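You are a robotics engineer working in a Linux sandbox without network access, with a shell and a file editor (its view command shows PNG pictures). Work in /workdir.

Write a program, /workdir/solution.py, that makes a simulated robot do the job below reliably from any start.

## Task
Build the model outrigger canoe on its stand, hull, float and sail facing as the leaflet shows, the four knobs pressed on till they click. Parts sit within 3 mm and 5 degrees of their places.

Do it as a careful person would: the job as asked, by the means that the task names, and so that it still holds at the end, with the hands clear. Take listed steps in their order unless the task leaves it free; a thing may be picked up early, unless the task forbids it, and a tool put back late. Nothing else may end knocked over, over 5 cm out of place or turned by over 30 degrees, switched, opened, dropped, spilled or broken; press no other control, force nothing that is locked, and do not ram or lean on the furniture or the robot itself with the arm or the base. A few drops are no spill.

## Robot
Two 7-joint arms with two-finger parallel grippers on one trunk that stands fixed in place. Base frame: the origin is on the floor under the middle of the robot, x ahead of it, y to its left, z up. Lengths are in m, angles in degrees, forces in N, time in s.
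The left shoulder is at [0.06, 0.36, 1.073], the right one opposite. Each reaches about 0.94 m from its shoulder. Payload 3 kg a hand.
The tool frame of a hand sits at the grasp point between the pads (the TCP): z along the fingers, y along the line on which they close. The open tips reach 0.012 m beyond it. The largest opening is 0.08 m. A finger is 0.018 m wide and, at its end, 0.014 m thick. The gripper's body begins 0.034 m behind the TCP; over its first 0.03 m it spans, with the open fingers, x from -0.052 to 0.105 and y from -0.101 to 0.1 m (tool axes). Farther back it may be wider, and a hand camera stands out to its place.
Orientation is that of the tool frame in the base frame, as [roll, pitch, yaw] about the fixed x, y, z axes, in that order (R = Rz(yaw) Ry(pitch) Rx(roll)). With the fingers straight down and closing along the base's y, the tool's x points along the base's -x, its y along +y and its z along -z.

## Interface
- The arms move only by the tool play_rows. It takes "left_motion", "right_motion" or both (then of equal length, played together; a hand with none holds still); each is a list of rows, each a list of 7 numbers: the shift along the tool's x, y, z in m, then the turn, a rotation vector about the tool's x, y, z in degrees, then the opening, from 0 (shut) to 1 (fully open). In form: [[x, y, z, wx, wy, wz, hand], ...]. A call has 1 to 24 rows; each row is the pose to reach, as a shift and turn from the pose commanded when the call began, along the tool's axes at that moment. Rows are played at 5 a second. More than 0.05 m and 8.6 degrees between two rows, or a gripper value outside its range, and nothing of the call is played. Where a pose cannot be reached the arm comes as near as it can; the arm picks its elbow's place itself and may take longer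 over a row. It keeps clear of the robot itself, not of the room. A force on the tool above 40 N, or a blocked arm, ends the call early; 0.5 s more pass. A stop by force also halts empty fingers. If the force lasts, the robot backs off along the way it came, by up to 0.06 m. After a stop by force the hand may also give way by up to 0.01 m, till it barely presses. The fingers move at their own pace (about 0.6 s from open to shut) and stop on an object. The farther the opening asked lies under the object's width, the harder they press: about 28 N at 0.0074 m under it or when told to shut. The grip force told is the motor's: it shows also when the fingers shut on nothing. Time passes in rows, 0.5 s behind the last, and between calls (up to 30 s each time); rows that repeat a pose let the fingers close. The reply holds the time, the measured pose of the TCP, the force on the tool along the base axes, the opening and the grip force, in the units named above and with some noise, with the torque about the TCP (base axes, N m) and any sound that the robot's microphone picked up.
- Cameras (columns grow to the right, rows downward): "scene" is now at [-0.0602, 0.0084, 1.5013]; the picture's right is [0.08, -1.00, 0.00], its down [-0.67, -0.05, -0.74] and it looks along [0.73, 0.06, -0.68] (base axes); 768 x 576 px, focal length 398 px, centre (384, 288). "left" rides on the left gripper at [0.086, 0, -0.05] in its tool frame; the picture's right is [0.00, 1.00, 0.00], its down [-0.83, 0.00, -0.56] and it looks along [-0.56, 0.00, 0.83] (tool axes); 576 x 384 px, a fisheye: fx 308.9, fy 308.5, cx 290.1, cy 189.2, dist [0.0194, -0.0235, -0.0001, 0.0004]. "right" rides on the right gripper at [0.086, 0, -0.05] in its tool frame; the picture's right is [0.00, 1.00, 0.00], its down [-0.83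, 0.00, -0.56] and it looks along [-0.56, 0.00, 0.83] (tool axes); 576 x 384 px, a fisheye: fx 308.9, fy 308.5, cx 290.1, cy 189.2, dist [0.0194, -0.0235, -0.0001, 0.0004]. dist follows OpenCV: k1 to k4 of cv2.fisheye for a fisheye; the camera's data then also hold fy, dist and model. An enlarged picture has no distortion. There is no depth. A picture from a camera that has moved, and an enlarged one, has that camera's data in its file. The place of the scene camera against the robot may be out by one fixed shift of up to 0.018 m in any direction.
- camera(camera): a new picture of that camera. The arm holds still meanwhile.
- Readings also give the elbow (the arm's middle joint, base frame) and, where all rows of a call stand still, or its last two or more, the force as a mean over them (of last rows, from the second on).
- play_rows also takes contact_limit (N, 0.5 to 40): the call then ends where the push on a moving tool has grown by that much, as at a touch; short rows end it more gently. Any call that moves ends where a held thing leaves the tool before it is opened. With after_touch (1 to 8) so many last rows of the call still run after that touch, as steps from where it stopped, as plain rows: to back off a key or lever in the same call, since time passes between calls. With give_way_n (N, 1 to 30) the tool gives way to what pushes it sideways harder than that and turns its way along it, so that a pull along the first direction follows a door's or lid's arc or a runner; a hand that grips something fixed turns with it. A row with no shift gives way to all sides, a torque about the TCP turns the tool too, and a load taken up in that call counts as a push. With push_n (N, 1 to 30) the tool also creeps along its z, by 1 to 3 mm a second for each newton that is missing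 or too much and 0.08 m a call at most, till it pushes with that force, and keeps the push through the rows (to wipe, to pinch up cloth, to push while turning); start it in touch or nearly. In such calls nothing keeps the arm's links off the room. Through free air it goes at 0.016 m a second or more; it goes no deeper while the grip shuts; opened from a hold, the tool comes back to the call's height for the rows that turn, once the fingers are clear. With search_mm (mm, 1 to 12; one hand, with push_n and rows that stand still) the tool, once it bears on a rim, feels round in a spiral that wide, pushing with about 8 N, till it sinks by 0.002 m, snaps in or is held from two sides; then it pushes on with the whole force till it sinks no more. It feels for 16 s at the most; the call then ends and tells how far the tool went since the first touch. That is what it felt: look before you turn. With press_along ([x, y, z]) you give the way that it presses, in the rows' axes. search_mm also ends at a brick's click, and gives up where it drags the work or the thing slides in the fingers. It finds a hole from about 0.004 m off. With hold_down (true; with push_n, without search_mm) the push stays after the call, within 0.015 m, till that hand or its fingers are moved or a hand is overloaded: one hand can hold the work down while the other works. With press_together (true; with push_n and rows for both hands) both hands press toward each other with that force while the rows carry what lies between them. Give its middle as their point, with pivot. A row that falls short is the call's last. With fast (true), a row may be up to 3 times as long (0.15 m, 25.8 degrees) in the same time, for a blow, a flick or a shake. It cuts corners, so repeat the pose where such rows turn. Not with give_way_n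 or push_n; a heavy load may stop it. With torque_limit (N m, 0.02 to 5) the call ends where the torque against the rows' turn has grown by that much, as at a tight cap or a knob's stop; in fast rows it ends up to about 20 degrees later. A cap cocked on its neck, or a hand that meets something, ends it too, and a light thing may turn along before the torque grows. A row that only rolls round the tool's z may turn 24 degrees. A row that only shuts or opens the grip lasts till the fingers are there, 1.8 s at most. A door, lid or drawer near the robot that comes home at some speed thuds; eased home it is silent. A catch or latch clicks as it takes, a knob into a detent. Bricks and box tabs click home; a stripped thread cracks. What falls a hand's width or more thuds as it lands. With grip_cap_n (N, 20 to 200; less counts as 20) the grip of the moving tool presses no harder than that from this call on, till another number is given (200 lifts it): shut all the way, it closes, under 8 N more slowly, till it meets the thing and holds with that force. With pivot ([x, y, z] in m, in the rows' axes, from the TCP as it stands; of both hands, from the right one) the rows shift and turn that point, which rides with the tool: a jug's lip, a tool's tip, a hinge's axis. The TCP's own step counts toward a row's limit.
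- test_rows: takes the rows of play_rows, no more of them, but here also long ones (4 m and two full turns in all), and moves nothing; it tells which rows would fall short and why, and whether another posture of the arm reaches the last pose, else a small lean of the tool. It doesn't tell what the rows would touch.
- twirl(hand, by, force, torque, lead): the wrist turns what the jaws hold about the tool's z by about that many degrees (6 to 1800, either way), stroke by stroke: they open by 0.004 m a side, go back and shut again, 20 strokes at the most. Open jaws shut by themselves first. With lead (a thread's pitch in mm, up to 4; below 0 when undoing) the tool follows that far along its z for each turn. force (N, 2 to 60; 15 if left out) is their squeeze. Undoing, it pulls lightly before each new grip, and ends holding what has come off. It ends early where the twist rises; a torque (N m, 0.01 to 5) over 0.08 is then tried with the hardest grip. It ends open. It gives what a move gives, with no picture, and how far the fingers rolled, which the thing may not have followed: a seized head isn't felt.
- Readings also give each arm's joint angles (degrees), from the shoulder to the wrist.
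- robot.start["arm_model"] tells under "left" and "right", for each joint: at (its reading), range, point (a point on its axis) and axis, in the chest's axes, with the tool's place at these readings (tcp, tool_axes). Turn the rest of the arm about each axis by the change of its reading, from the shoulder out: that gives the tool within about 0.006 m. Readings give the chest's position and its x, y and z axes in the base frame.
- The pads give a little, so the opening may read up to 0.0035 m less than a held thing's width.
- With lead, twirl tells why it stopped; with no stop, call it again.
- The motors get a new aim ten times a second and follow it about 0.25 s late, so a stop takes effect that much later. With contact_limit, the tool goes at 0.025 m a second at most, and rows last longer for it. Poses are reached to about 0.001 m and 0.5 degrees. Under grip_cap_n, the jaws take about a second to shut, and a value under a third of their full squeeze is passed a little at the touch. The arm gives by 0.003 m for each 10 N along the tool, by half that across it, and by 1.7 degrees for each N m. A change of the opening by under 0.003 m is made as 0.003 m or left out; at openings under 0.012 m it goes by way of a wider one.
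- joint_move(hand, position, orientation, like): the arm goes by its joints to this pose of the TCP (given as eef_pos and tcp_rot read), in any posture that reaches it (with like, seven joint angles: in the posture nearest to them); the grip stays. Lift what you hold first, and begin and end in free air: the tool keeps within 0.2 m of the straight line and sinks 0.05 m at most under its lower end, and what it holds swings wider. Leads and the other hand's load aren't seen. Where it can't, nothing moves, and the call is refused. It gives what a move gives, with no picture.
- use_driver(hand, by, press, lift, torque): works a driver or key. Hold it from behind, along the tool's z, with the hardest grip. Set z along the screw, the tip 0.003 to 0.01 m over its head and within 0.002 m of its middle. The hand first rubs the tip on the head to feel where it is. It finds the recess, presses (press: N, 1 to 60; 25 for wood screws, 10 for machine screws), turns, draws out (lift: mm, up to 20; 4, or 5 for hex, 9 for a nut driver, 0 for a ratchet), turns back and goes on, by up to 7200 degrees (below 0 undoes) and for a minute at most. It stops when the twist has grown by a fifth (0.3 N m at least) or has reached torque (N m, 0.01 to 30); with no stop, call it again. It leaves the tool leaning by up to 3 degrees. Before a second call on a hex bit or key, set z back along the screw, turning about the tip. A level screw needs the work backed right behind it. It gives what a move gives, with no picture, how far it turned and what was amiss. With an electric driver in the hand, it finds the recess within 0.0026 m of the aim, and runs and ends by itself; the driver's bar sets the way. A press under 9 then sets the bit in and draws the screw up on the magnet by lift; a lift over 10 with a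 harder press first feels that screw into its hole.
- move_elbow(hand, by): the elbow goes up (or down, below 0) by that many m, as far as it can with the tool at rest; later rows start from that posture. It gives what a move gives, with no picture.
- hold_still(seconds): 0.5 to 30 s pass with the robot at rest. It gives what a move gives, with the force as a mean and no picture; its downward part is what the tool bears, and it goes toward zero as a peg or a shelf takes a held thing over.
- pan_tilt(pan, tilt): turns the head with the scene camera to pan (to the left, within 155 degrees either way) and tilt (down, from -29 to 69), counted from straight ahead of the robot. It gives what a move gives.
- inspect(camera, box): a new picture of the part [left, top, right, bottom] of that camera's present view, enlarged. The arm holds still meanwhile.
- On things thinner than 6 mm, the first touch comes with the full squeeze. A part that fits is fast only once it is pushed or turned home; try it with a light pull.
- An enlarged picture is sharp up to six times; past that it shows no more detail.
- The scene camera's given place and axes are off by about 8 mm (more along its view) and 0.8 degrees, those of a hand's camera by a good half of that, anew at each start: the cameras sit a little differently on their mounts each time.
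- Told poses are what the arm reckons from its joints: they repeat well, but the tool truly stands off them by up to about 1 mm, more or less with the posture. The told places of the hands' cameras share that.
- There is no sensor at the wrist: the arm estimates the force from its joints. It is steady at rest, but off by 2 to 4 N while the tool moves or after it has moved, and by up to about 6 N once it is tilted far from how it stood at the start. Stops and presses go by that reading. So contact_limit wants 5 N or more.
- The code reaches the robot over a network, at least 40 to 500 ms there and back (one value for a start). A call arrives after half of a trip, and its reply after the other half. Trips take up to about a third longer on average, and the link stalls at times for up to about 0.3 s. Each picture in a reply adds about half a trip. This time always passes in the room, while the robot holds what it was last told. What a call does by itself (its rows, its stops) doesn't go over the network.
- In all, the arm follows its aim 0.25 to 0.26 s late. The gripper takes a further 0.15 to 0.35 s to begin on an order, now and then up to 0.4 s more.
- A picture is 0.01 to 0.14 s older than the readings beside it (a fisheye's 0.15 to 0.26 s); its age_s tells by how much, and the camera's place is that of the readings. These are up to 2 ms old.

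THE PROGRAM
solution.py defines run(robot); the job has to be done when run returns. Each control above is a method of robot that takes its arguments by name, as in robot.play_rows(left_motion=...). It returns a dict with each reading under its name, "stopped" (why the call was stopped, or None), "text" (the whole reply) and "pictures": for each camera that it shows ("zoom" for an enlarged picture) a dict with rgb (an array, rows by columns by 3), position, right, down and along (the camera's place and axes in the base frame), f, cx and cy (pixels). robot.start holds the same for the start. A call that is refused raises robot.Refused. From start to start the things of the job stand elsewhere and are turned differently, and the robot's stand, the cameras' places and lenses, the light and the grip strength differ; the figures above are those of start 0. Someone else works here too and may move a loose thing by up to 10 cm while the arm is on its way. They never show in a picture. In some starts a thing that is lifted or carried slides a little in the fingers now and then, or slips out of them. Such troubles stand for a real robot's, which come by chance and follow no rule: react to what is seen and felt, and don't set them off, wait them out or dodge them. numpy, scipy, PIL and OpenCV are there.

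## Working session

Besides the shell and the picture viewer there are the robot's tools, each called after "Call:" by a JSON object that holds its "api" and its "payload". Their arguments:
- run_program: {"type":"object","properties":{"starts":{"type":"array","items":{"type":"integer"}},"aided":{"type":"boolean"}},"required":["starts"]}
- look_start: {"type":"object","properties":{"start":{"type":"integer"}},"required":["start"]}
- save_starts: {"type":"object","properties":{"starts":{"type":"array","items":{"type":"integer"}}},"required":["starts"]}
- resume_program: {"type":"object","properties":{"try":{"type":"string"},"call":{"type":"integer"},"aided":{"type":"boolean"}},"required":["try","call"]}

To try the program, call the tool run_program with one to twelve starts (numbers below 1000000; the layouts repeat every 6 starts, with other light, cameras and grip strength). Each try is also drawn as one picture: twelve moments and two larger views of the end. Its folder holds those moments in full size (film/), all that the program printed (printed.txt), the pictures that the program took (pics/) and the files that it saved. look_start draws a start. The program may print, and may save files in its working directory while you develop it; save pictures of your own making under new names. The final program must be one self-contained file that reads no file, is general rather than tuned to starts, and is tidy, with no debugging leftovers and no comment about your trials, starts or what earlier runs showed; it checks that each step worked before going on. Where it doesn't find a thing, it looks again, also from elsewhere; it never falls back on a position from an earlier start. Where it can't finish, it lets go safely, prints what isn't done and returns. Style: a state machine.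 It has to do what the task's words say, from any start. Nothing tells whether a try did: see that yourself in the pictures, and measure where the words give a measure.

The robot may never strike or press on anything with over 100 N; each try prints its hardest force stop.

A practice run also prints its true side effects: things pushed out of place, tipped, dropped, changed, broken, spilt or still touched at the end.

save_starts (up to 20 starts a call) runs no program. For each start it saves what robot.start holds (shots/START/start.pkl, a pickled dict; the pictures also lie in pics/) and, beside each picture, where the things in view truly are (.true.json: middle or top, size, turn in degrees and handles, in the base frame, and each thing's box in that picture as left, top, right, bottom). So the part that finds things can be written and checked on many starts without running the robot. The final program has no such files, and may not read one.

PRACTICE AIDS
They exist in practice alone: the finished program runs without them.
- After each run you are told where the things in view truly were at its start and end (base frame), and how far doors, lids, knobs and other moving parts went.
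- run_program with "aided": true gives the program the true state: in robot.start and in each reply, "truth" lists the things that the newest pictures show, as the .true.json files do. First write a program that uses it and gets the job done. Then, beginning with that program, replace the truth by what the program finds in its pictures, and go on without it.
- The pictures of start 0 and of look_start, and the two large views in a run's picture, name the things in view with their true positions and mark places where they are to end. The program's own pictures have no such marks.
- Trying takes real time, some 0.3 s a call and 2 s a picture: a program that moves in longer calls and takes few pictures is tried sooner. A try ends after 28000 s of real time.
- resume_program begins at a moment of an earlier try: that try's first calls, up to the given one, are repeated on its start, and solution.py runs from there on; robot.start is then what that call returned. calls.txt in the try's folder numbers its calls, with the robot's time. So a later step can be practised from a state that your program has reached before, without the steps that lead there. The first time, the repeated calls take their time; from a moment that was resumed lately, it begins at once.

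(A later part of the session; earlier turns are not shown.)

```bash
cd /workdir; ls; wc -l src/*.py dev/*.py; cat src/10_geometry.py src/20_shapes.py
```

```text
dev
pics
runs
shots
solution.py
src
start0
    83 src/10_geometry.py
   130 src/20_shapes.py
   150 src/30_parts.py
   294 src/40_fit.py
   195 src/50_arms.py
   239 src/60_room.py
    70 src/70_sight.py
   318 src/80_job.py
    69 dev/ba.py
    70 dev/base.py
    10 dev/build.py
    37 dev/explore_common.py
    41 dev/fingerba.py
    30 dev/fingercal.py
    85 dev/hooks.py
    25 dev/kin.py
    58 dev/lib.py
     8 dev/mont.py
   107 dev/old_fit.py
   111 dev/old_shapes.py
    19 dev/oldlib.py
    64 dev/pmodels.py
    18 dev/rect.py
    13 dev/show.py
    12 dev/x.py
    28 dev/x_motion.py
    20 dev/x_motion2.py
    25 dev/x_motion3.py
  2329 total
import itertools
from dataclasses import dataclass, field
from functools import cached_property

import cv2
import numpy as np
from scipy.spatial import ConvexHull, cKDTree
from scipy.spatial.transform import Rotation

MM = 0.001
DEG = np.pi / 180
UP = np.array([0.0, 0.0, 1.0])


# ---------------------------------------------------------------- geometry

def turn(axis, degrees):
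    """Rotation matrix about the axis 'x', 'y' or 'z'."""
    return Rotation.from_euler(axis, degrees, degrees=True).as_matrix()


def frame(position=(0, 0, 0), rotation=np.eye(3)):
    pose = np.eye(4)
    pose[:3, :3], pose[:3, 3] = rotation, position
    return pose


def flat(x, y, z, yaw=0.0):
    return frame((x, y, z), turn('z', yaw))


def inverse(pose):
    return frame(-pose[:3, :3].T @ pose[:3, 3], pose[:3, :3].T)


def carry(pose, points):
    return np.asarray(points) @ pose[:3, :3].T + pose[:3, 3]


def shifted(pose, shift):
    return frame(pose[:3, 3] + shift, pose[:3, :3])


def raised(pose, height):
    return shifted(pose, UP * height)


def rotvec(rotation):
    return Rotation.from_matrix(rotation).as_rotvec()


def nudged(pose, step):
    """The pose shifted by step[:3] and turned about its own origin by step[3:]."""
    return frame(pose[:3, 3] + step[:3], Rotation.from_rotvec(step[3:]).as_matrix() @ pose[:3, :3])


def difference(pose, origin):
    """The step that nudges origin onto pose."""
    return np.r_[pose[:3, 3] - origin[:3, 3], rotvec(pose[:3, :3] @ origin[:3, :3].T)]


def apart(a, b):
    """Distance and angle (degrees) between two poses."""
    step = difference(a, b)
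    return np.linalg.norm(step[:3]), np.linalg.norm(step[3:]) / DEG


def between(a, b, share):
    return nudged(a, difference(b, a) * share)


def yaw_of(pose):
    return np.arctan2(pose[1, 0], pose[0, 0]) / DEG


def lean_of(pose):
    return np.arccos(np.clip(pose[2, 2], -1, 1)) / DEG


def unit(vectors):
    return vectors / (np.linalg.norm(vectors, axis=-1, keepdims=True) + 1e-12)


# ------------------------------------------------------------------ shapes

class Shape:
    """A rigid shape made of lofted solids and rims of holes. It is described in mm."""

    def __init__(self):
        self.blocks, self.quads, self.lines = [], [], []

    def loft(self, rings, colour, convex=True, crease=32, drawn=True):
        rings = np.array(rings, float) * MM
        ahead = np.roll(rings, -1, 1)
        centres = rings.mean(1, keepdims=True)
        sides = unit(np.cross(ahead[1:] - rings[:-1], rings[1:] - ahead[:-1]))
        outward = (rings + ahead) / 2 - centres
        sides *= np.sign(np.sum(sides * (outward[1:] + outward[:-1])))
        caps = []
        for end, inner in ((0, 1), (-1, -2)):
            normal = unit(np.cross(rings[end] - centres[end], ahead[end] - centres[end]).sum(0))
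            normal *= np.sign(normal @ (centres[end] - centres[inner])[0])
            caps.append(np.broadcast_to(normal, (1, *rings.shape[1:])))
            self.quads += [(a, b, centres[end, 0], centres[end, 0]) for a, b in zip(rings[end], ahead[end])]
        self.quads += zip(*(c.reshape(-1, 3) for c in (rings[:-1], ahead[:-1], ahead[1:], rings[1:])))
        faces = np.concatenate([caps[0], sides, caps[1]])
        solid = len(self.blocks)
        if drawn:
            self._add_lines(rings, ahead, faces[:-1], faces[1:], crease, solid)
            self._add_lines(rings[:-1], rings[1:], sides, np.roll(sides, 1, 1), crease, solid)
        pieces = [rings] if convex else [rings[i:i + 2] for i in range(len(rings) - 1)]
        self.blocks += [(piece.reshape(-1, 3), colour, solid) for piece in pieces]
        return solid

    def _add_lines(self, start, end, left, right, crease, solid):
        start, end, left, right = (a.reshape(-1, 3) for a in (start, end, left, right))
        sharp = np.sum(left * right, 1) <= np.cos(crease * DEG)
        self.lines.append(np.c_[start, end, left, right, sharp, np.full(len(start), solid)])

    def prism(self, outline, low, high, colour, **options):
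        return self.loft([[(x, y, z) for x, y in outline] for z in (low, high)], colour, **options)

    def box(self, x, y, z, colour, **options):
        return self.prism(rectangle(x, y), *z, colour, **options)

    def lathe(self, x, y, profile, colour, sides=20, **options):
        return self.loft([[(a, b, z) for a, b in circle(x, y, r, sides)] for z, r in profile], colour, **options)

    def rim(self, ring, normal, solid):
        """The outline of a hole in a flat face."""
        ring = np.array(ring, float) * MM
        normals = np.broadcast_to(np.array(normal, float), ring.shape)
        self._add_lines(ring, np.roll(ring, -1, 0), normals, normals, 0, solid)

    def wire(self, start, end):
        """A bare edge that shows from every side."""
        self._add_lines(np.array(start) * MM, np.array(end) * MM, UP, -UP, 0, -2)

    def finish(self):
        pieces = []
        for line in itertools.chain(*self.lines):
            ends = np.linspace(line[0:3], line[3:6], 2 + int(np.linalg.norm(line[3:6] - line[0:3]) / (50 * MM)))
            pieces += [np.r_[start, end, line[6:]] for start, end in zip(ends, ends[1:])]
        self.lines = np.reshape(pieces, (-1, 14))
        self.corners = np.concatenate([block[0] for block in self.blocks])
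        self.low, self.high = self.corners.min(0), self.corners.max(0)
        self.middle = (self.low + self.high) / 2
        self.radius = np.linalg.norm(self.corners - self.middle, axis=1).max()
        self.planes = [np.unique(ConvexHull(block[0]).equations.round(5), axis=0) for block in self.blocks]
        return self

    @cached_property
    def cloud(self):
        """Points all over the surface, a few mm apart."""
        pitch, points = max(3 * MM, self.radius / 35), []
        for a, b, c, d in self.quads:
            u = np.linspace(0, 1, 2 + int(np.linalg.norm(b - a) / pitch))[:, None, None]
            v = np.linspace(0, 1, 2 + int(np.linalg.norm(d - a) / pitch))[None, :, None]
            points.append(((a + u * (b - a)) * (1 - v) + (d + u * (c - d)) * v).reshape(-1, 3))
        points = np.concatenate(points)
        return points[np.unique(np.round(points / (0.6 * pitch)), axis=0, return_index=True)[1]]

    @cached_property
    def paint(self):
        """Points spread through the shape, by colour, with the colour's share of a match."""
        random, groups = np.random.default_rng(0), {}
        for (corners, colour, _), planes in zip(self.blocks, self.planes):
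            points = random.uniform(corners.min(0), corners.max(0), (3000, 3))
            points = points[np.all(points @ planes[:, :3].T + planes[:, 3] < 0, 1)]
            groups.setdefault(colour, []).append((points, np.full(len(points), ConvexHull(corners).area / len(points))))
        paint = []
        for colour, parts in groups.items():
            points, area = (np.concatenate(part) for part in zip(*parts))
            share = 0.15 if paint else 1.15 - 0.15 * len(groups)
            paint.append((colour, random.choice(points, int(110 * share), p=area / area.sum())))
        return paint

    def hides(self, eye, points, solids):
        """Which points lie behind this shape. A point isn't hidden by the solid that it belongs to."""
        rays = points - eye
        reach = 1 - 0.3 * MM / np.linalg.norm(rays, axis=1)
        hidden = np.zeros(len(points), bool)
        for (corners, _, solid), planes in zip(self.blocks, self.planes):
            centre = corners.mean(0) - eye
            size = np.linalg.norm(corners - eye - centre, axis=1).max()
            near = np.linalg.norm(np.cross(unit(rays), centre), axis=1) < size
            index = np.flatnonzero(near & ~hidden & (solids != solid))
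            rate = rays[index] @ planes[:, :3].T
            rate[np.abs(rate) < 1e-12] = 1e-12
            crossing = -(planes[:, :3] @ eye + planes[:, 3] + 0.03 * MM) / rate
            enter = np.where(rate < 0, crossing, 0).max(1, initial=0)
            leave = np.where(rate > 0, crossing, 1).min(1, initial=1)
            hidden[index] = enter < np.minimum(leave, reach[index])
        return hidden


def rectangle(x, y):
    return [(x[0], y[0]), (x[1], y[0]), (x[1], y[1]), (x[0], y[1])]


def circle(x, y, radius, sides=20):
    angles = np.arange(sides) * 2 * np.pi / sides
    return list(zip(x + radius * np.cos(angles), y + radius * np.sin(angles)))


def at_height(outline, z):
    return [(x, y, z) for x, y in outline]


def span(size, middle=0.0):
    return middle - size / 2, middle + size / 2
```

```bash
cd /workdir; cat src/30_parts.py src/40_fit.py
```

```text
# ------------------------------------------------- the kit and the gripper (mm)

DECK, PIN_X, PEG_X, SEAT_X, STEP_X = 46, 58, 122, 85, 24
PLATE, HULL_Y, FLOAT_Y = 16, 45.4, -50.5


def stand_shape():
    shape = Shape()
    shape.loft([at_height(rectangle(span(260 - bevel), span(160 - bevel)), z)
                for z, bevel in ((0, 0), (PLATE - 1.3, 0), (PLATE - 0.3, 2))], 'dark', crease=50)
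    for y, inner, outer in ((45.8, (103.2, 24.1), (112, 34.5)), (-50.2, (83, 21.7), (92, 32.7))):
        cradle = shape.box(span(outer[0]), span(outer[1], y), (PLATE, 21.8), 'dark')
        shape.rim(at_height(rectangle(span(inner[0]), span(inner[1], y)), 21.8), UP, cradle)
    return shape.finish()


def add_pin(shape, x):
    shape.lathe(x, 0, [(DECK, 3.05), (62, 3.05), (64, 1.75)], 'tan', crease=50)


def hull_shape():
    shape, deck = Shape(), 45.5
    stations = [(100, 24.2, 7), (125, 22, 9.6), (145, 17.45, 13.6), (165, 11.6, 21.9), (185, 4.2, 35.4)]
    stations = [(-x, width, bottom) for x, width, bottom in stations[::-1]] + stations
    angles = np.linspace(0, np.pi, 13)
    section = list(zip(np.sign(np.cos(angles)) * np.abs(np.cos(angles)) ** 0.62, np.abs(np.sin(angles)) ** 0.62))
    body = shape.loft([[(x, width * a, deck - (deck - bottom) * b) for a, b in section]
                       for x, width, bottom in stations], 'brown', crease=45)
    for x in ((-94.5, -75.7), (75.7, 94.5), (-50.5, 8), (40, 50.5)):
        shape.rim(at_height(rectangle(x, span(31.8)), deck), UP, body)
    shape.rim(at_height(rectangle(span(10.8, STEP_X), span(10.8)), deck), UP, body)
    shape.box((8, 40), span(31.8), (40, deck - 0.2), 'red', drawn=False)
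    shape.box(span(99.7), span(21.4), (0, PLATE), 'brown')
    for side in (-1, 1):
        shape.box(span(20, side * 122.2), span(8), (deck, 56.4), 'tan')
        add_pin(shape, side * PIN_X)
    return shape.finish()


def float_shape():
    shape = Shape()
    stations = [(-122.6, 3.5, 19), (-110, 7.4, 19), (-90, 11.3, 19), (-70, 12.1, 19), (70, 12.1, 19),
                (90, 11, 21.3), (110, 7.4, 29.3), (125.4, 3.3, 39)]
    rings = [[(x, y, z + rise) for y, rise in circle(0, 0, radius)] for x, radius, z in stations]
    shape.loft(rings, 'tan', convex=False, crease=50)
    shape.blocks[-2:] = [(corners, 'red', solid) for corners, _, solid in shape.blocks[-2:]]
    shape.box(span(79.8), span(19.4), (0, PLATE), 'tan')
    for side in (-1, 1):
        shape.lathe(side * PIN_X, 0, [(28, 6), (DECK, 6)], 'tan')
        add_pin(shape, side * PIN_X)
    return shape.finish()


def cover_shape():
    shape = Shape()
    side = [(-48, 20.9), (-36, 20.55), (-15, 18), (10, 12.35), (34.2, 5)]
    plate = shape.prism(side + [(x, -y) for x, y in side[::-1]], 0, 11.4, 'yellow')
    slot = rectangle(span(21.2, -26), span(9))
    shape.rim(at_height(slot, 11.4), UP, plate)
    mirrored = [(x, -y) for x, y in side]
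    walls = [side[:3] + slot[2:], mirrored[:3] + slot[:2], [side[0], mirrored[0], slot[0], slot[3]],
             side[2:] + mirrored[2:]]
    shape.blocks = [(np.array(at_height(wall, 0) + at_height(wall, 11.4)) * MM, 'yellow', plate) for wall in walls]
    prow = [((13.1, 11.4), (33.9, 1.9)), ((28.5, 21.5), (44.85, 20)), ((35.65, 40.8), (48.3, 39.7)),
            ((42.7, 46.1), (42.8, 46))]
    shape.loft([[(a[0], -3.9, a[1]), (b[0], -3.9, b[1]), (b[0], 3.9, b[1]), (a[0], 3.9, a[1])] for a, b in prow],
               'yellow', convex=False)
    return shape.finish()


def seat_shape():
    shape = Shape()
    shape.box(span(21.7), span(47.6), (10.3, 18.3), 'teal')
    shape.box(span(17.6), span(30.7), (0, 10.3), 'teal')
    return shape.finish()


def boom_shape():
    shape = Shape()
    bar = shape.box(span(145.1), span(13.9), (0.1, 9.7), 'brown')
    for x in (-47.9, 47.9):
        shape.rim(at_height(circle(x, 0, 3.75), 9.7), UP, bar)
        shape.rim(at_height(circle(x, 0, 3.75), 0.1), -UP, bar)
    return shape.finish()


def knob_shape():
    shape = Shape()
    body = shape.lathe(0, 0, [(0, 8), (11.7, 8), (14.85, 5.1)], 'red')
    shape.rim(at_height(circle(0, 0, 3.2), 0), -UP, body)
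    return shape.finish()


def holder_shape():
    shape = Shape()
    shape.box(span(69.6), span(69.6), (0, 6.4), 'brown')
    block = shape.box(span(50), span(50), (6.4, 32), 'brown')
    shape.rim(at_height(rectangle(span(11.1), span(11.1)), 32), UP, block)
    return shape.finish()


def sail_shape():
    shape = Shape()
    shape.box(span(10), span(10), (0, 25), 'tan')
    shape.lathe(0, 0, [(25, 6), (225, 6)], 'tan', sides=16)
    ribs = [(-6, 59, 194.5), (-35.5, 71.7, 170.7), (-53.1, 79.6, 164.8), (-65.8, 91.8, 160.5), (-94.2, 119, 172.4),
            (-118, 164, 203), (-124, 203, 205.7)]
    shape.loft([[(x, -1.5, low), (x, 1.5, low), (x, 1.5, high), (x, -1.5, high)] for x, low, high in ribs],
               'tan', convex=False)
    return shape.finish()


def leaflet_shape():
    shape = Shape()
    shape.loft([[(x, -96, 0), (x, 96, 0), (x, 38, 265)] for x in (-210, 210)], 'white')
    shape.box(span(420), (-112, -100), (0, 0.2), 'table', drawn=False)
    return shape.finish()


SHAPES = dict(stand=stand_shape(), hull=hull_shape(), float=float_shape(), cover=cover_shape(), seat=seat_shape(),
              boom=boom_shape(), knob=knob_shape(), holder=holder_shape(), sail=sail_shape(), leaflet=leaflet_shape())


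CAMERA_MOUNT = frame((0.086, 0, -0.048), turn('y', -34.3) @ turn('z', 90))
FINGER_EDGES = [((6.22, 1.5, 12.99), (7.6, 12, 12.17)), ((8.96, 1, -4.11), (9, 8.5, -4.25)),
                ((-8.96, 1, -4.11), (-9, 7.5, -4.25)), ((9.16, 9.51, 8.55), (9.52, 9.44, -5.5)),
                ((9.44, 14.28, 8.61), (9.63, 14.35, -5.49)), ((9.73, 16.67, -6.53), (11.12, 25.06, -21.18)),
                ((-8.7, 9.09, -6.72), (-9.46, 15.53, -18.03))]


def finger_edges(width):
    """The straight edges of the fingers that the hand's own camera sees, in the tool frame."""
    shape = Shape()
    shape.box(span(40), span(200), (-100, -60), 'grey', drawn=False)
    for side, ends in itertools.product((-1, 1), FINGER_EDGES):
        shape.wire(*((x, side * (y + width / MM / 2), z) for x, y, z in ends))
    return shape.finish()


def gripper_cover(width):
    """What the gripper hides from its own camera, with a small margin."""
    shape, gap = Shape(), width / MM / 2
    for side in (-1, 1):
        for sections in (((11.5, 9.5, -0.5, 15), (-5, 10, -0.5, 16)), ((-5, 10.5, 7, 17), (-36, 14, 12, 36))):
            shape.loft([at_height(rectangle((-x, x), (side * (gap + near), side * (gap + far))), z)
                        for z, x, near, far in sections], 'grey', drawn=False)
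    shape.box(span(45), span(204), (-100, -34), 'grey', drawn=False)
    return shape.finish()


# ----------------------------------------------------- fitting shapes to edges

DIRECTIONS = 12
TABLE_TINT = -0.14 - 0.12j
HUES = dict(teal=(180, 28, 0.15, 9), red=(2, 15, 0.33, 9), brown=(25, 29, 0.11, 9), tan=(63, 12, 0.15, 0.52),
            yellow=(73, 10, 0.36, 9))


class View:
    """An undistorted picture and the pose of its camera (x right, y down, z along)."""

    def __init__(self, picture, pose, covers=()):
        self.rgb, self.f, self.pose, self.covers = picture['rgb'], picture['f'], pose, list(covers)
        self.centre = np.array([picture['cx'], picture['cy']]) - 0.5
        self.size = np.array(self.rgb.shape[1::-1])
        soft = np.sqrt(cv2.GaussianBlur(self.rgb.astype(np.float32), (0, 0), 0.9) + 4)
        self.features = soft @ np.array([[0.5, 1.2, 0.6], [0.5, -1.2, 0.6], [0.5, 0, -1.2]], np.float32)
        self._gradients = [cv2.Sobel(self.features, cv2.CV_32F, *axis) / 8 for axis in ((1, 0), (0, 1))]
        self.grain = 0.03 + 3 * np.median(np.linalg.norm(self._gradients[0][::4, ::4], axis=2))
        self._edges = {}

    def project(self, points):
        local = (points - self.pose[:3, 3]) @ self.pose[:3, :3]
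        return self.centre + self.f * local[..., :2] / np.maximum(local[..., 2:], 1e-3)

    def scale(self, point):
        """Pixels per metre at this point."""
        return self.f / max((point - self.pose[:3, 3]) @ self.pose[:3, 2], 0.03)

    def onto_height(self, pixels, z):
        local = (np.atleast_2d(pixels) - self.centre) / self.f
        rays = np.c_[local, np.ones(len(local))] @ self.pose[:3, :3].T
        return self.pose[:3, 3] + rays * (z - self.pose[2, 3]) / np.minimum(rays[:, 2:], -1e-3)

    def inside(self, pixels, margin=3):
        return np.all((pixels > margin) & (pixels < self.size - 1 - margin), -1)

    def at(self, pixels):
        """Row and column of the nearest pixels."""
        whole = np.clip(np.rint(pixels), 0, self.size - 1).astype(np.intp)
        return whole[..., 1], whole[..., 0]

    def hidden(self, points, scene, owner=None, solids=None):
        """Which points lie behind one of the (shape, pose) pairs; solids belong to the pair owner."""
        eye, none = self.pose[:3, 3], np.full(len(points), -1)
        hidden = np.zeros(len(points), bool)
        rays = unit(points - eye)
        for pair in scene + self.covers:
            shape, back = pair[0], inverse(pair[1])
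            off_ray = np.linalg.norm(np.cross(rays, carry(pair[1], shape.middle) - eye), axis=1)
            index = np.flatnonzero((off_ray < shape.radius) & ~hidden)
            if len(index):
                own = solids if pair is owner else none
                hidden[index] = shape.hides(carry(back, eye), carry(back, points[index]), own[index])
        return hidden

    def silhouette(self, scene):
        mask = np.zeros(self.rgb.shape[:2], np.uint8)
        for shape, pose in scene:
            for corners, _, _ in shape.blocks:
                pixels = np.clip(self.project(carry(pose, corners)), -1e4, 1e4)
                cv2.fillConvexPoly(mask, cv2.convexHull(np.rint(pixels).astype(np.int32)), 1)
        return mask

    @cached_property
    def colours(self):
        """A mask for each colour of the kit; the blue table top serves as the white balance."""
        logs = np.log(cv2.GaussianBlur(self.rgb.astype(np.float32), (0, 0), 0.7) + 6)
        light, tint = logs.mean(2), (logs[..., 0] - logs[..., 1]) + 1j * (logs[..., 1] - logs[..., 2])
        table = (np.abs(tint - TABLE_TINT) < 0.1) & (self.silhouette(self.covers) == 0)
        if table.mean() > 0.02:
            tint = tint + TABLE_TINT - np.median(tint.real[table]) - 1j * np.median(tint.imag[table])
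        bright = light > (np.median(light[table]) if table.any() else light.mean()) - 0.25
        depth = np.abs(tint)
        masks = {name: (np.abs(np.angle(tint * np.exp(-1j * hue * DEG))) < width * DEG) & (low < depth) & (depth < high)
                 for name, (hue, width, low, high) in HUES.items()}
        return dict(masks, table=np.abs(tint - TABLE_TINT) < 0.07, dark=(np.abs(tint - (0.04 + 0.04j)) < 0.15) & ~bright,
                    white=(depth < 0.11) & bright)

    def edges(self, blur):
        """Per direction across an edge: how near each pixel is to such an edge (0 to 1)."""
        if 0 not in self._edges:
            gx, gy = self._gradients
            xx, xy, yy = (np.einsum('ijk,ijk->ij', a, b) for a, b in ((gx, gx), (gx, gy), (gy, gy)))
            power, across = xx + yy, np.arctan2(2 * xy, xx - yy) / 2
            grid = np.indices(power.shape, np.float32)[::-1].transpose(1, 2, 0)
            step = np.dstack([np.cos(across), np.sin(across)])
            sides = [cv2.remap(power, grid + side * step, None, cv2.INTER_LINEAR) for side in (-1, 1)]
            clear = (power >= np.maximum(*sides)) * power / (power + np.float32(2 * self.grain) ** 2)
            self._edges[0] = [clear * np.cos(across - np.float32(i * np.pi / DIRECTIONS)) ** 16
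                              for i in range(DIRECTIONS)]
        if blur not in self._edges:
            self._edges[blur] = np.stack([np.tanh(cv2.GaussianBlur(layer, (0, 0), blur) * np.float32(3 * blur))
                                          for layer in self._edges[0]])
        return self._edges[blur]


class Outline:
    """Points on those edges of one shape that a view shows."""

    def __init__(self, view, shape, pose, scene, spacing=5):
        self.view, self.pose = view, pose
        lines = shape.lines
        eye = carry(inverse(pose), view.pose[:3, 3])
        toward = unit(eye - (lines[:, 0:3] + lines[:, 3:6]) / 2)
        left, right = (np.sum(lines[:, i:i + 3] * toward, 1) for i in (6, 9))
        shown = (left * right < 0) | ((lines[:, 12] > 0) & (np.maximum(left, right) > 0.1))
        ends = view.project(carry(pose, lines[:, :6].reshape(-1, 2, 3)))
        length = np.linalg.norm(ends[:, 1] - ends[:, 0], axis=1)
        counts = np.where(shown & (length > 0.7) & (length < 6000), np.maximum(1, length // spacing), 0).astype(int)
        line = np.repeat(np.arange(len(lines)), counts)
        share = (np.arange(len(line)) - np.repeat(np.cumsum(counts) - counts, counts) + 0.5) / counts[line]
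        local = lines[line, 0:3] + share[:, None] * (lines[line, 3:6] - lines[line, 0:3])
        points = carry(pose, local)
        keep = view.inside(view.project(points))
        own = (shape, pose)
        keep[keep] = ~view.hidden(points[keep], scene + [own], own, lines[line[keep], 13])
        self.line, self.share, self.local, self.points = line[keep], share[keep], local[keep], points[keep]
        self.weight = np.minimum(1, length / np.maximum(counts, 1) / spacing)[self.line]
        self.pixels = view.project(self.points)
        self.along = unit(ends[self.line, 1] - ends[self.line, 0])
        self.normal = self.along[:, ::-1] * [1, -1]

    def __len__(self):
        return len(self.line)

    def scores(self, pixels, blur):
        """How well each set of pixels, taken for these points, lies on edges of the right direction."""
        angle = np.arctan2(self.normal[:, 1], self.normal[:, 0])
        direction = np.rint(angle / np.pi * DIRECTIONS).astype(int) % DIRECTIONS
        return self.view.edges(blur)[(direction, *self.view.at(pixels))] @ self.weight / (self.weight.sum() + 1e-9)

    def peaks(self, reach):
        """Per point and step across its edge: the offset of a contrast peak there, and how clear it is."""
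        steps = np.arange(-reach - 2, reach + 2.25, 0.5)
        across = self.pixels[:, None] + steps[None, :, None] * self.normal[:, None]
        profile = 0
        for slide in (-2, 0, 2):
            grid = (across + slide * (self.along * self.weight[:, None])[:, None]).astype(np.float32)
            profile = profile + cv2.remap(self.view.features, grid, None, cv2.INTER_LINEAR,
                                          borderMode=cv2.BORDER_REPLICATE)
        contrast = np.linalg.norm(profile[:, 4:] - profile[:, :-4], axis=2) / 6
        before, here, after = contrast[:, :-2], contrast[:, 1:-1], contrast[:, 2:]
        peak = (here > before) & (here >= after)
        fine = 0.25 * (after - before) / np.maximum(2 * here - before - after, 1e-6)
        return steps[3:-3] + np.clip(fine, -0.25, 0.25), peak * here ** 2 / (here ** 2 + self.view.grain ** 2)

    def slopes(self):
        """How a nudge of the pose moves each point across its edge, in pixels."""
        view = self.view
        local = (self.points - view.pose[:3, 3]) @ view.pose[:3, :3]
        depth = local[:, 2:]
        by_shift = np.c_[self.normal, -np.sum(self.normal * local[:, :2], 1, keepdims=True) / depth]
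        by_shift = (view.f * by_shift / depth) @ view.pose[:3, :3].T
        return np.c_[by_shift, np.cross(self.points - self.pose[:3, 3], by_shift)]


@dataclass
class Fit:
    pose: np.ndarray
    spread: np.ndarray
    quality: float = 0.0
    points: float = 0.0
    colour: float = 0.0


def spread_of(mm, degrees, axes=np.eye(3), lever=np.zeros(3)):
    """Covariance of a nudge, from deviations along and about the axes; the turn's centre lies at -lever."""
    mix = np.kron(np.eye(2), axes)
    mix[:3, 3:] = np.cross(axes.T, lever).T
    return mix @ np.diag(np.r_[np.ones(3) * mm * MM, np.ones(3) * degrees * DEG] ** 2) @ mix.T


def sift(view, shape, pose, spread, scene, count=3):
    """The few most promising poses within the spread, by ever finer random trials."""
    outline = Outline(view, shape, pose, scene, 4)
    if len(outline) > 250:
        outline = Outline(view, shape, pose, scene, len(outline) / 50)
    if len(outline) < 6:
        return [pose]
    random, root = np.random.default_rng(0), np.linalg.cholesky(spread + 1e-14 * np.eye(6))
    stride = np.percentile(np.linalg.norm(outline.slopes() @ root, axis=1), 80)
    arms, kept = outline.points - pose[:3, 3], np.zeros((1, 6))
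    for share, trials in ((1.2, 4000), (0.3, 250), (0.1, 120)):
        draws = (kept[:, None] + share * random.normal(size=(len(kept), trials, 6))).reshape(-1, 6)
        draws = np.r_[kept, draws]
        steps = draws @ root.T
        turned = arms @ Rotation.from_rotvec(steps[:, 3:]).as_matrix().transpose(0, 2, 1)
        blur = float(np.clip(2 ** np.rint(np.log2(share * stride / 5 + 1e-3)), 1, 8))
        scores = outline.scores(view.project(turned + (pose[:3, 3] + steps[:, :3])[:, None]), blur)
        scores = scores - 0.002 * np.sum(draws ** 2, 1)
        moves, best = steps @ outline.slopes().T, []
        while len(best) < (8 if share > 0.1 else count) and scores.max() > -1:
            best.append(scores.argmax())
            scores[np.abs(moves - moves[best[-1]]).mean(1) < 1.5 * blur] = -1
        kept = draws[best]
    return [nudged(pose, step) for step in kept @ root.T]


def refine(sightings, pose, expected, spread, scene):
    """Least squares on the edges that (view, shape) pairs show of one pose, which is expected within the spread."""
    known = np.linalg.inv(spread)
    fit = Fit(pose, spread)
    for widths in ((3.0, 2.5, 2.0, 1.6), (1.6, 1.3, 1.0, 1.0)):
        outlines = [Outline(view, shape, fit.pose, scene) for view, shape in sightings]
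        outlines = [outline for outline in outlines if len(outline)]
        if sum(map(len, outlines)) < 6:
            return Fit(expected, spread)
        offsets, clear = (np.concatenate(part) for part in zip(*(outline.peaks(9) for outline in outlines)))
        slopes = np.concatenate([outline.slopes() for outline in outlines])
        weight = np.concatenate([outline.weight for outline in outlines])
        noise = np.concatenate([0.5 + (np.bincount(outline.line)[outline.line] + 3)
                                * (0.1 * MM * outline.view.scale(fit.pose[:3, 3])) ** 2 for outline in outlines])
        off, step = difference(fit.pose, expected), np.zeros(6)
        for width in widths:
            pull = clear * np.exp(-0.5 * ((offsets - (slopes @ step)[:, None]) / width) ** 2)
            total = pull.sum(1)
            trust = weight * total / (total + 0.15) / noise
            information = slopes.T @ (slopes * trust[:, None]) + known
            target = np.sum(pull * offsets, 1) / (total + 1e-9)
            step = np.linalg.solve(information, slopes.T @ (trust * target) - known @ off)
        fit = Fit(nudged(fit.pose, step), np.linalg.inv(information), pull.max(1) @ weight / weight.sum(), weight.sum())
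    return fit


def locate(view, shape, expected, spread, scene):
    """The best fit of a shape that is expected at a pose, within the spread."""
    fits = [refine([(view, shape)], pose, expected, spread, scene)
            for pose in sift(view, shape, expected, spread, scene)]
    return max(fits, key=lambda fit: fit.quality - 0.002 * surprise(fit.pose, expected, spread))


def surprise(pose, expected, spread):
    step = difference(pose, expected)
    return step @ np.linalg.solve(spread, step)


def colour_votes(view, colour, blind):
    """Per pixel: for (1) or against (below 0) a thing of this colour; a pixel that is blind has no say."""
    votes = np.where(view.colours[colour], 1, np.where(view.colours['table'], -1, -0.3)).astype(np.float32)
    votes[blind] = votes[[0, -1]] = votes[:, [0, -1]] = 0
    return votes


def colour_match(view, shape, pose, scene):
    """The mean vote on those parts of the shape that are in sight; less where few of them are."""
    votes = []
    for colour, points in shape.paint:
        points = carry(pose, points)
        pixels = view.project(points)
        seen = view.inside(pixels) & ~view.hidden(points, scene)
        votes += list(colour_votes(view, colour, [])[view.at(pixels[seen])])
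    return float(np.sum(votes)) / max(len(votes), 35)


def spot(view, shape, rests, scene, allowed, count=3):
    """Rough poses for a shape that rests somewhere in the view. Its rests are poses at x = y = 0."""
    blind = cv2.dilate(view.silhouette(scene + view.covers), np.ones((3, 3))) > 0
    votes = [colour_votes(view, colour, blind) for colour, _ in shape.paint]
    seeds = np.argwhere(votes[0] > 0)[:, ::-1]
    if len(seeds) < 12:
        return []
    random, rests, body = np.random.default_rng(0), np.array(rests), shape.paint[0][1]

    def posed(rest, place):
        poses = rests[rest]
        poses[:, :3] = Rotation.from_rotvec(place[:, 2:] * UP).as_matrix() @ poses[:, :3]
        poses[:, :2, 3] += place[:, :2]
        return poses

    trials = 8000 + 3000 * len(rests)
    rest, place = random.integers(len(rests), size=trials), random.uniform(-np.pi, np.pi, (trials, 1)) * UP
    poses = posed(rest, place)
    points = np.einsum('nij,nj->ni', poses[:, :3, :3], random.choice(body, trials)) + poses[:, :3, 3]
    place[:, :2] = (view.onto_height(random.choice(seeds, trials), points[:, 2:]) - points)[:, :2]
    for share in (0.12, 0.06, 0.03, 0):
        poses = posed(rest, place)
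        usable = allowed(poses)
        rest, place, poses = rest[usable], place[usable], poses[usable]
        scores, best = np.zeros(len(poses)), []
        for (_, points), vote in zip(shape.paint, votes):
            pixels = view.project(points @ poses[:, :3, :3].transpose(0, 2, 1) + poses[:, None, :3, 3])
            scores += vote[view.at(pixels)].sum(1)
        marks = (body[:8] @ poses[:, :3, :3].transpose(0, 2, 1) + poses[:, None, :3, 3]).reshape(-1, 24)
        while len(best) < (24 if share else count) and scores.max(initial=0) > 0:
            best.append(scores.argmax())
            scores[np.abs(marks - marks[best[-1]]).mean(1) < 0.08 * shape.radius] = 0
        if not share or not best:
            return list(poses[best])
        shake = random.normal(size=(len(best), 100, 3)) * [shape.radius, shape.radius, 2] * share
        shake[:, 0] = 0
        rest, place = np.repeat(rest[best], 100), (place[best, None] + shake).reshape(-1, 3)
```

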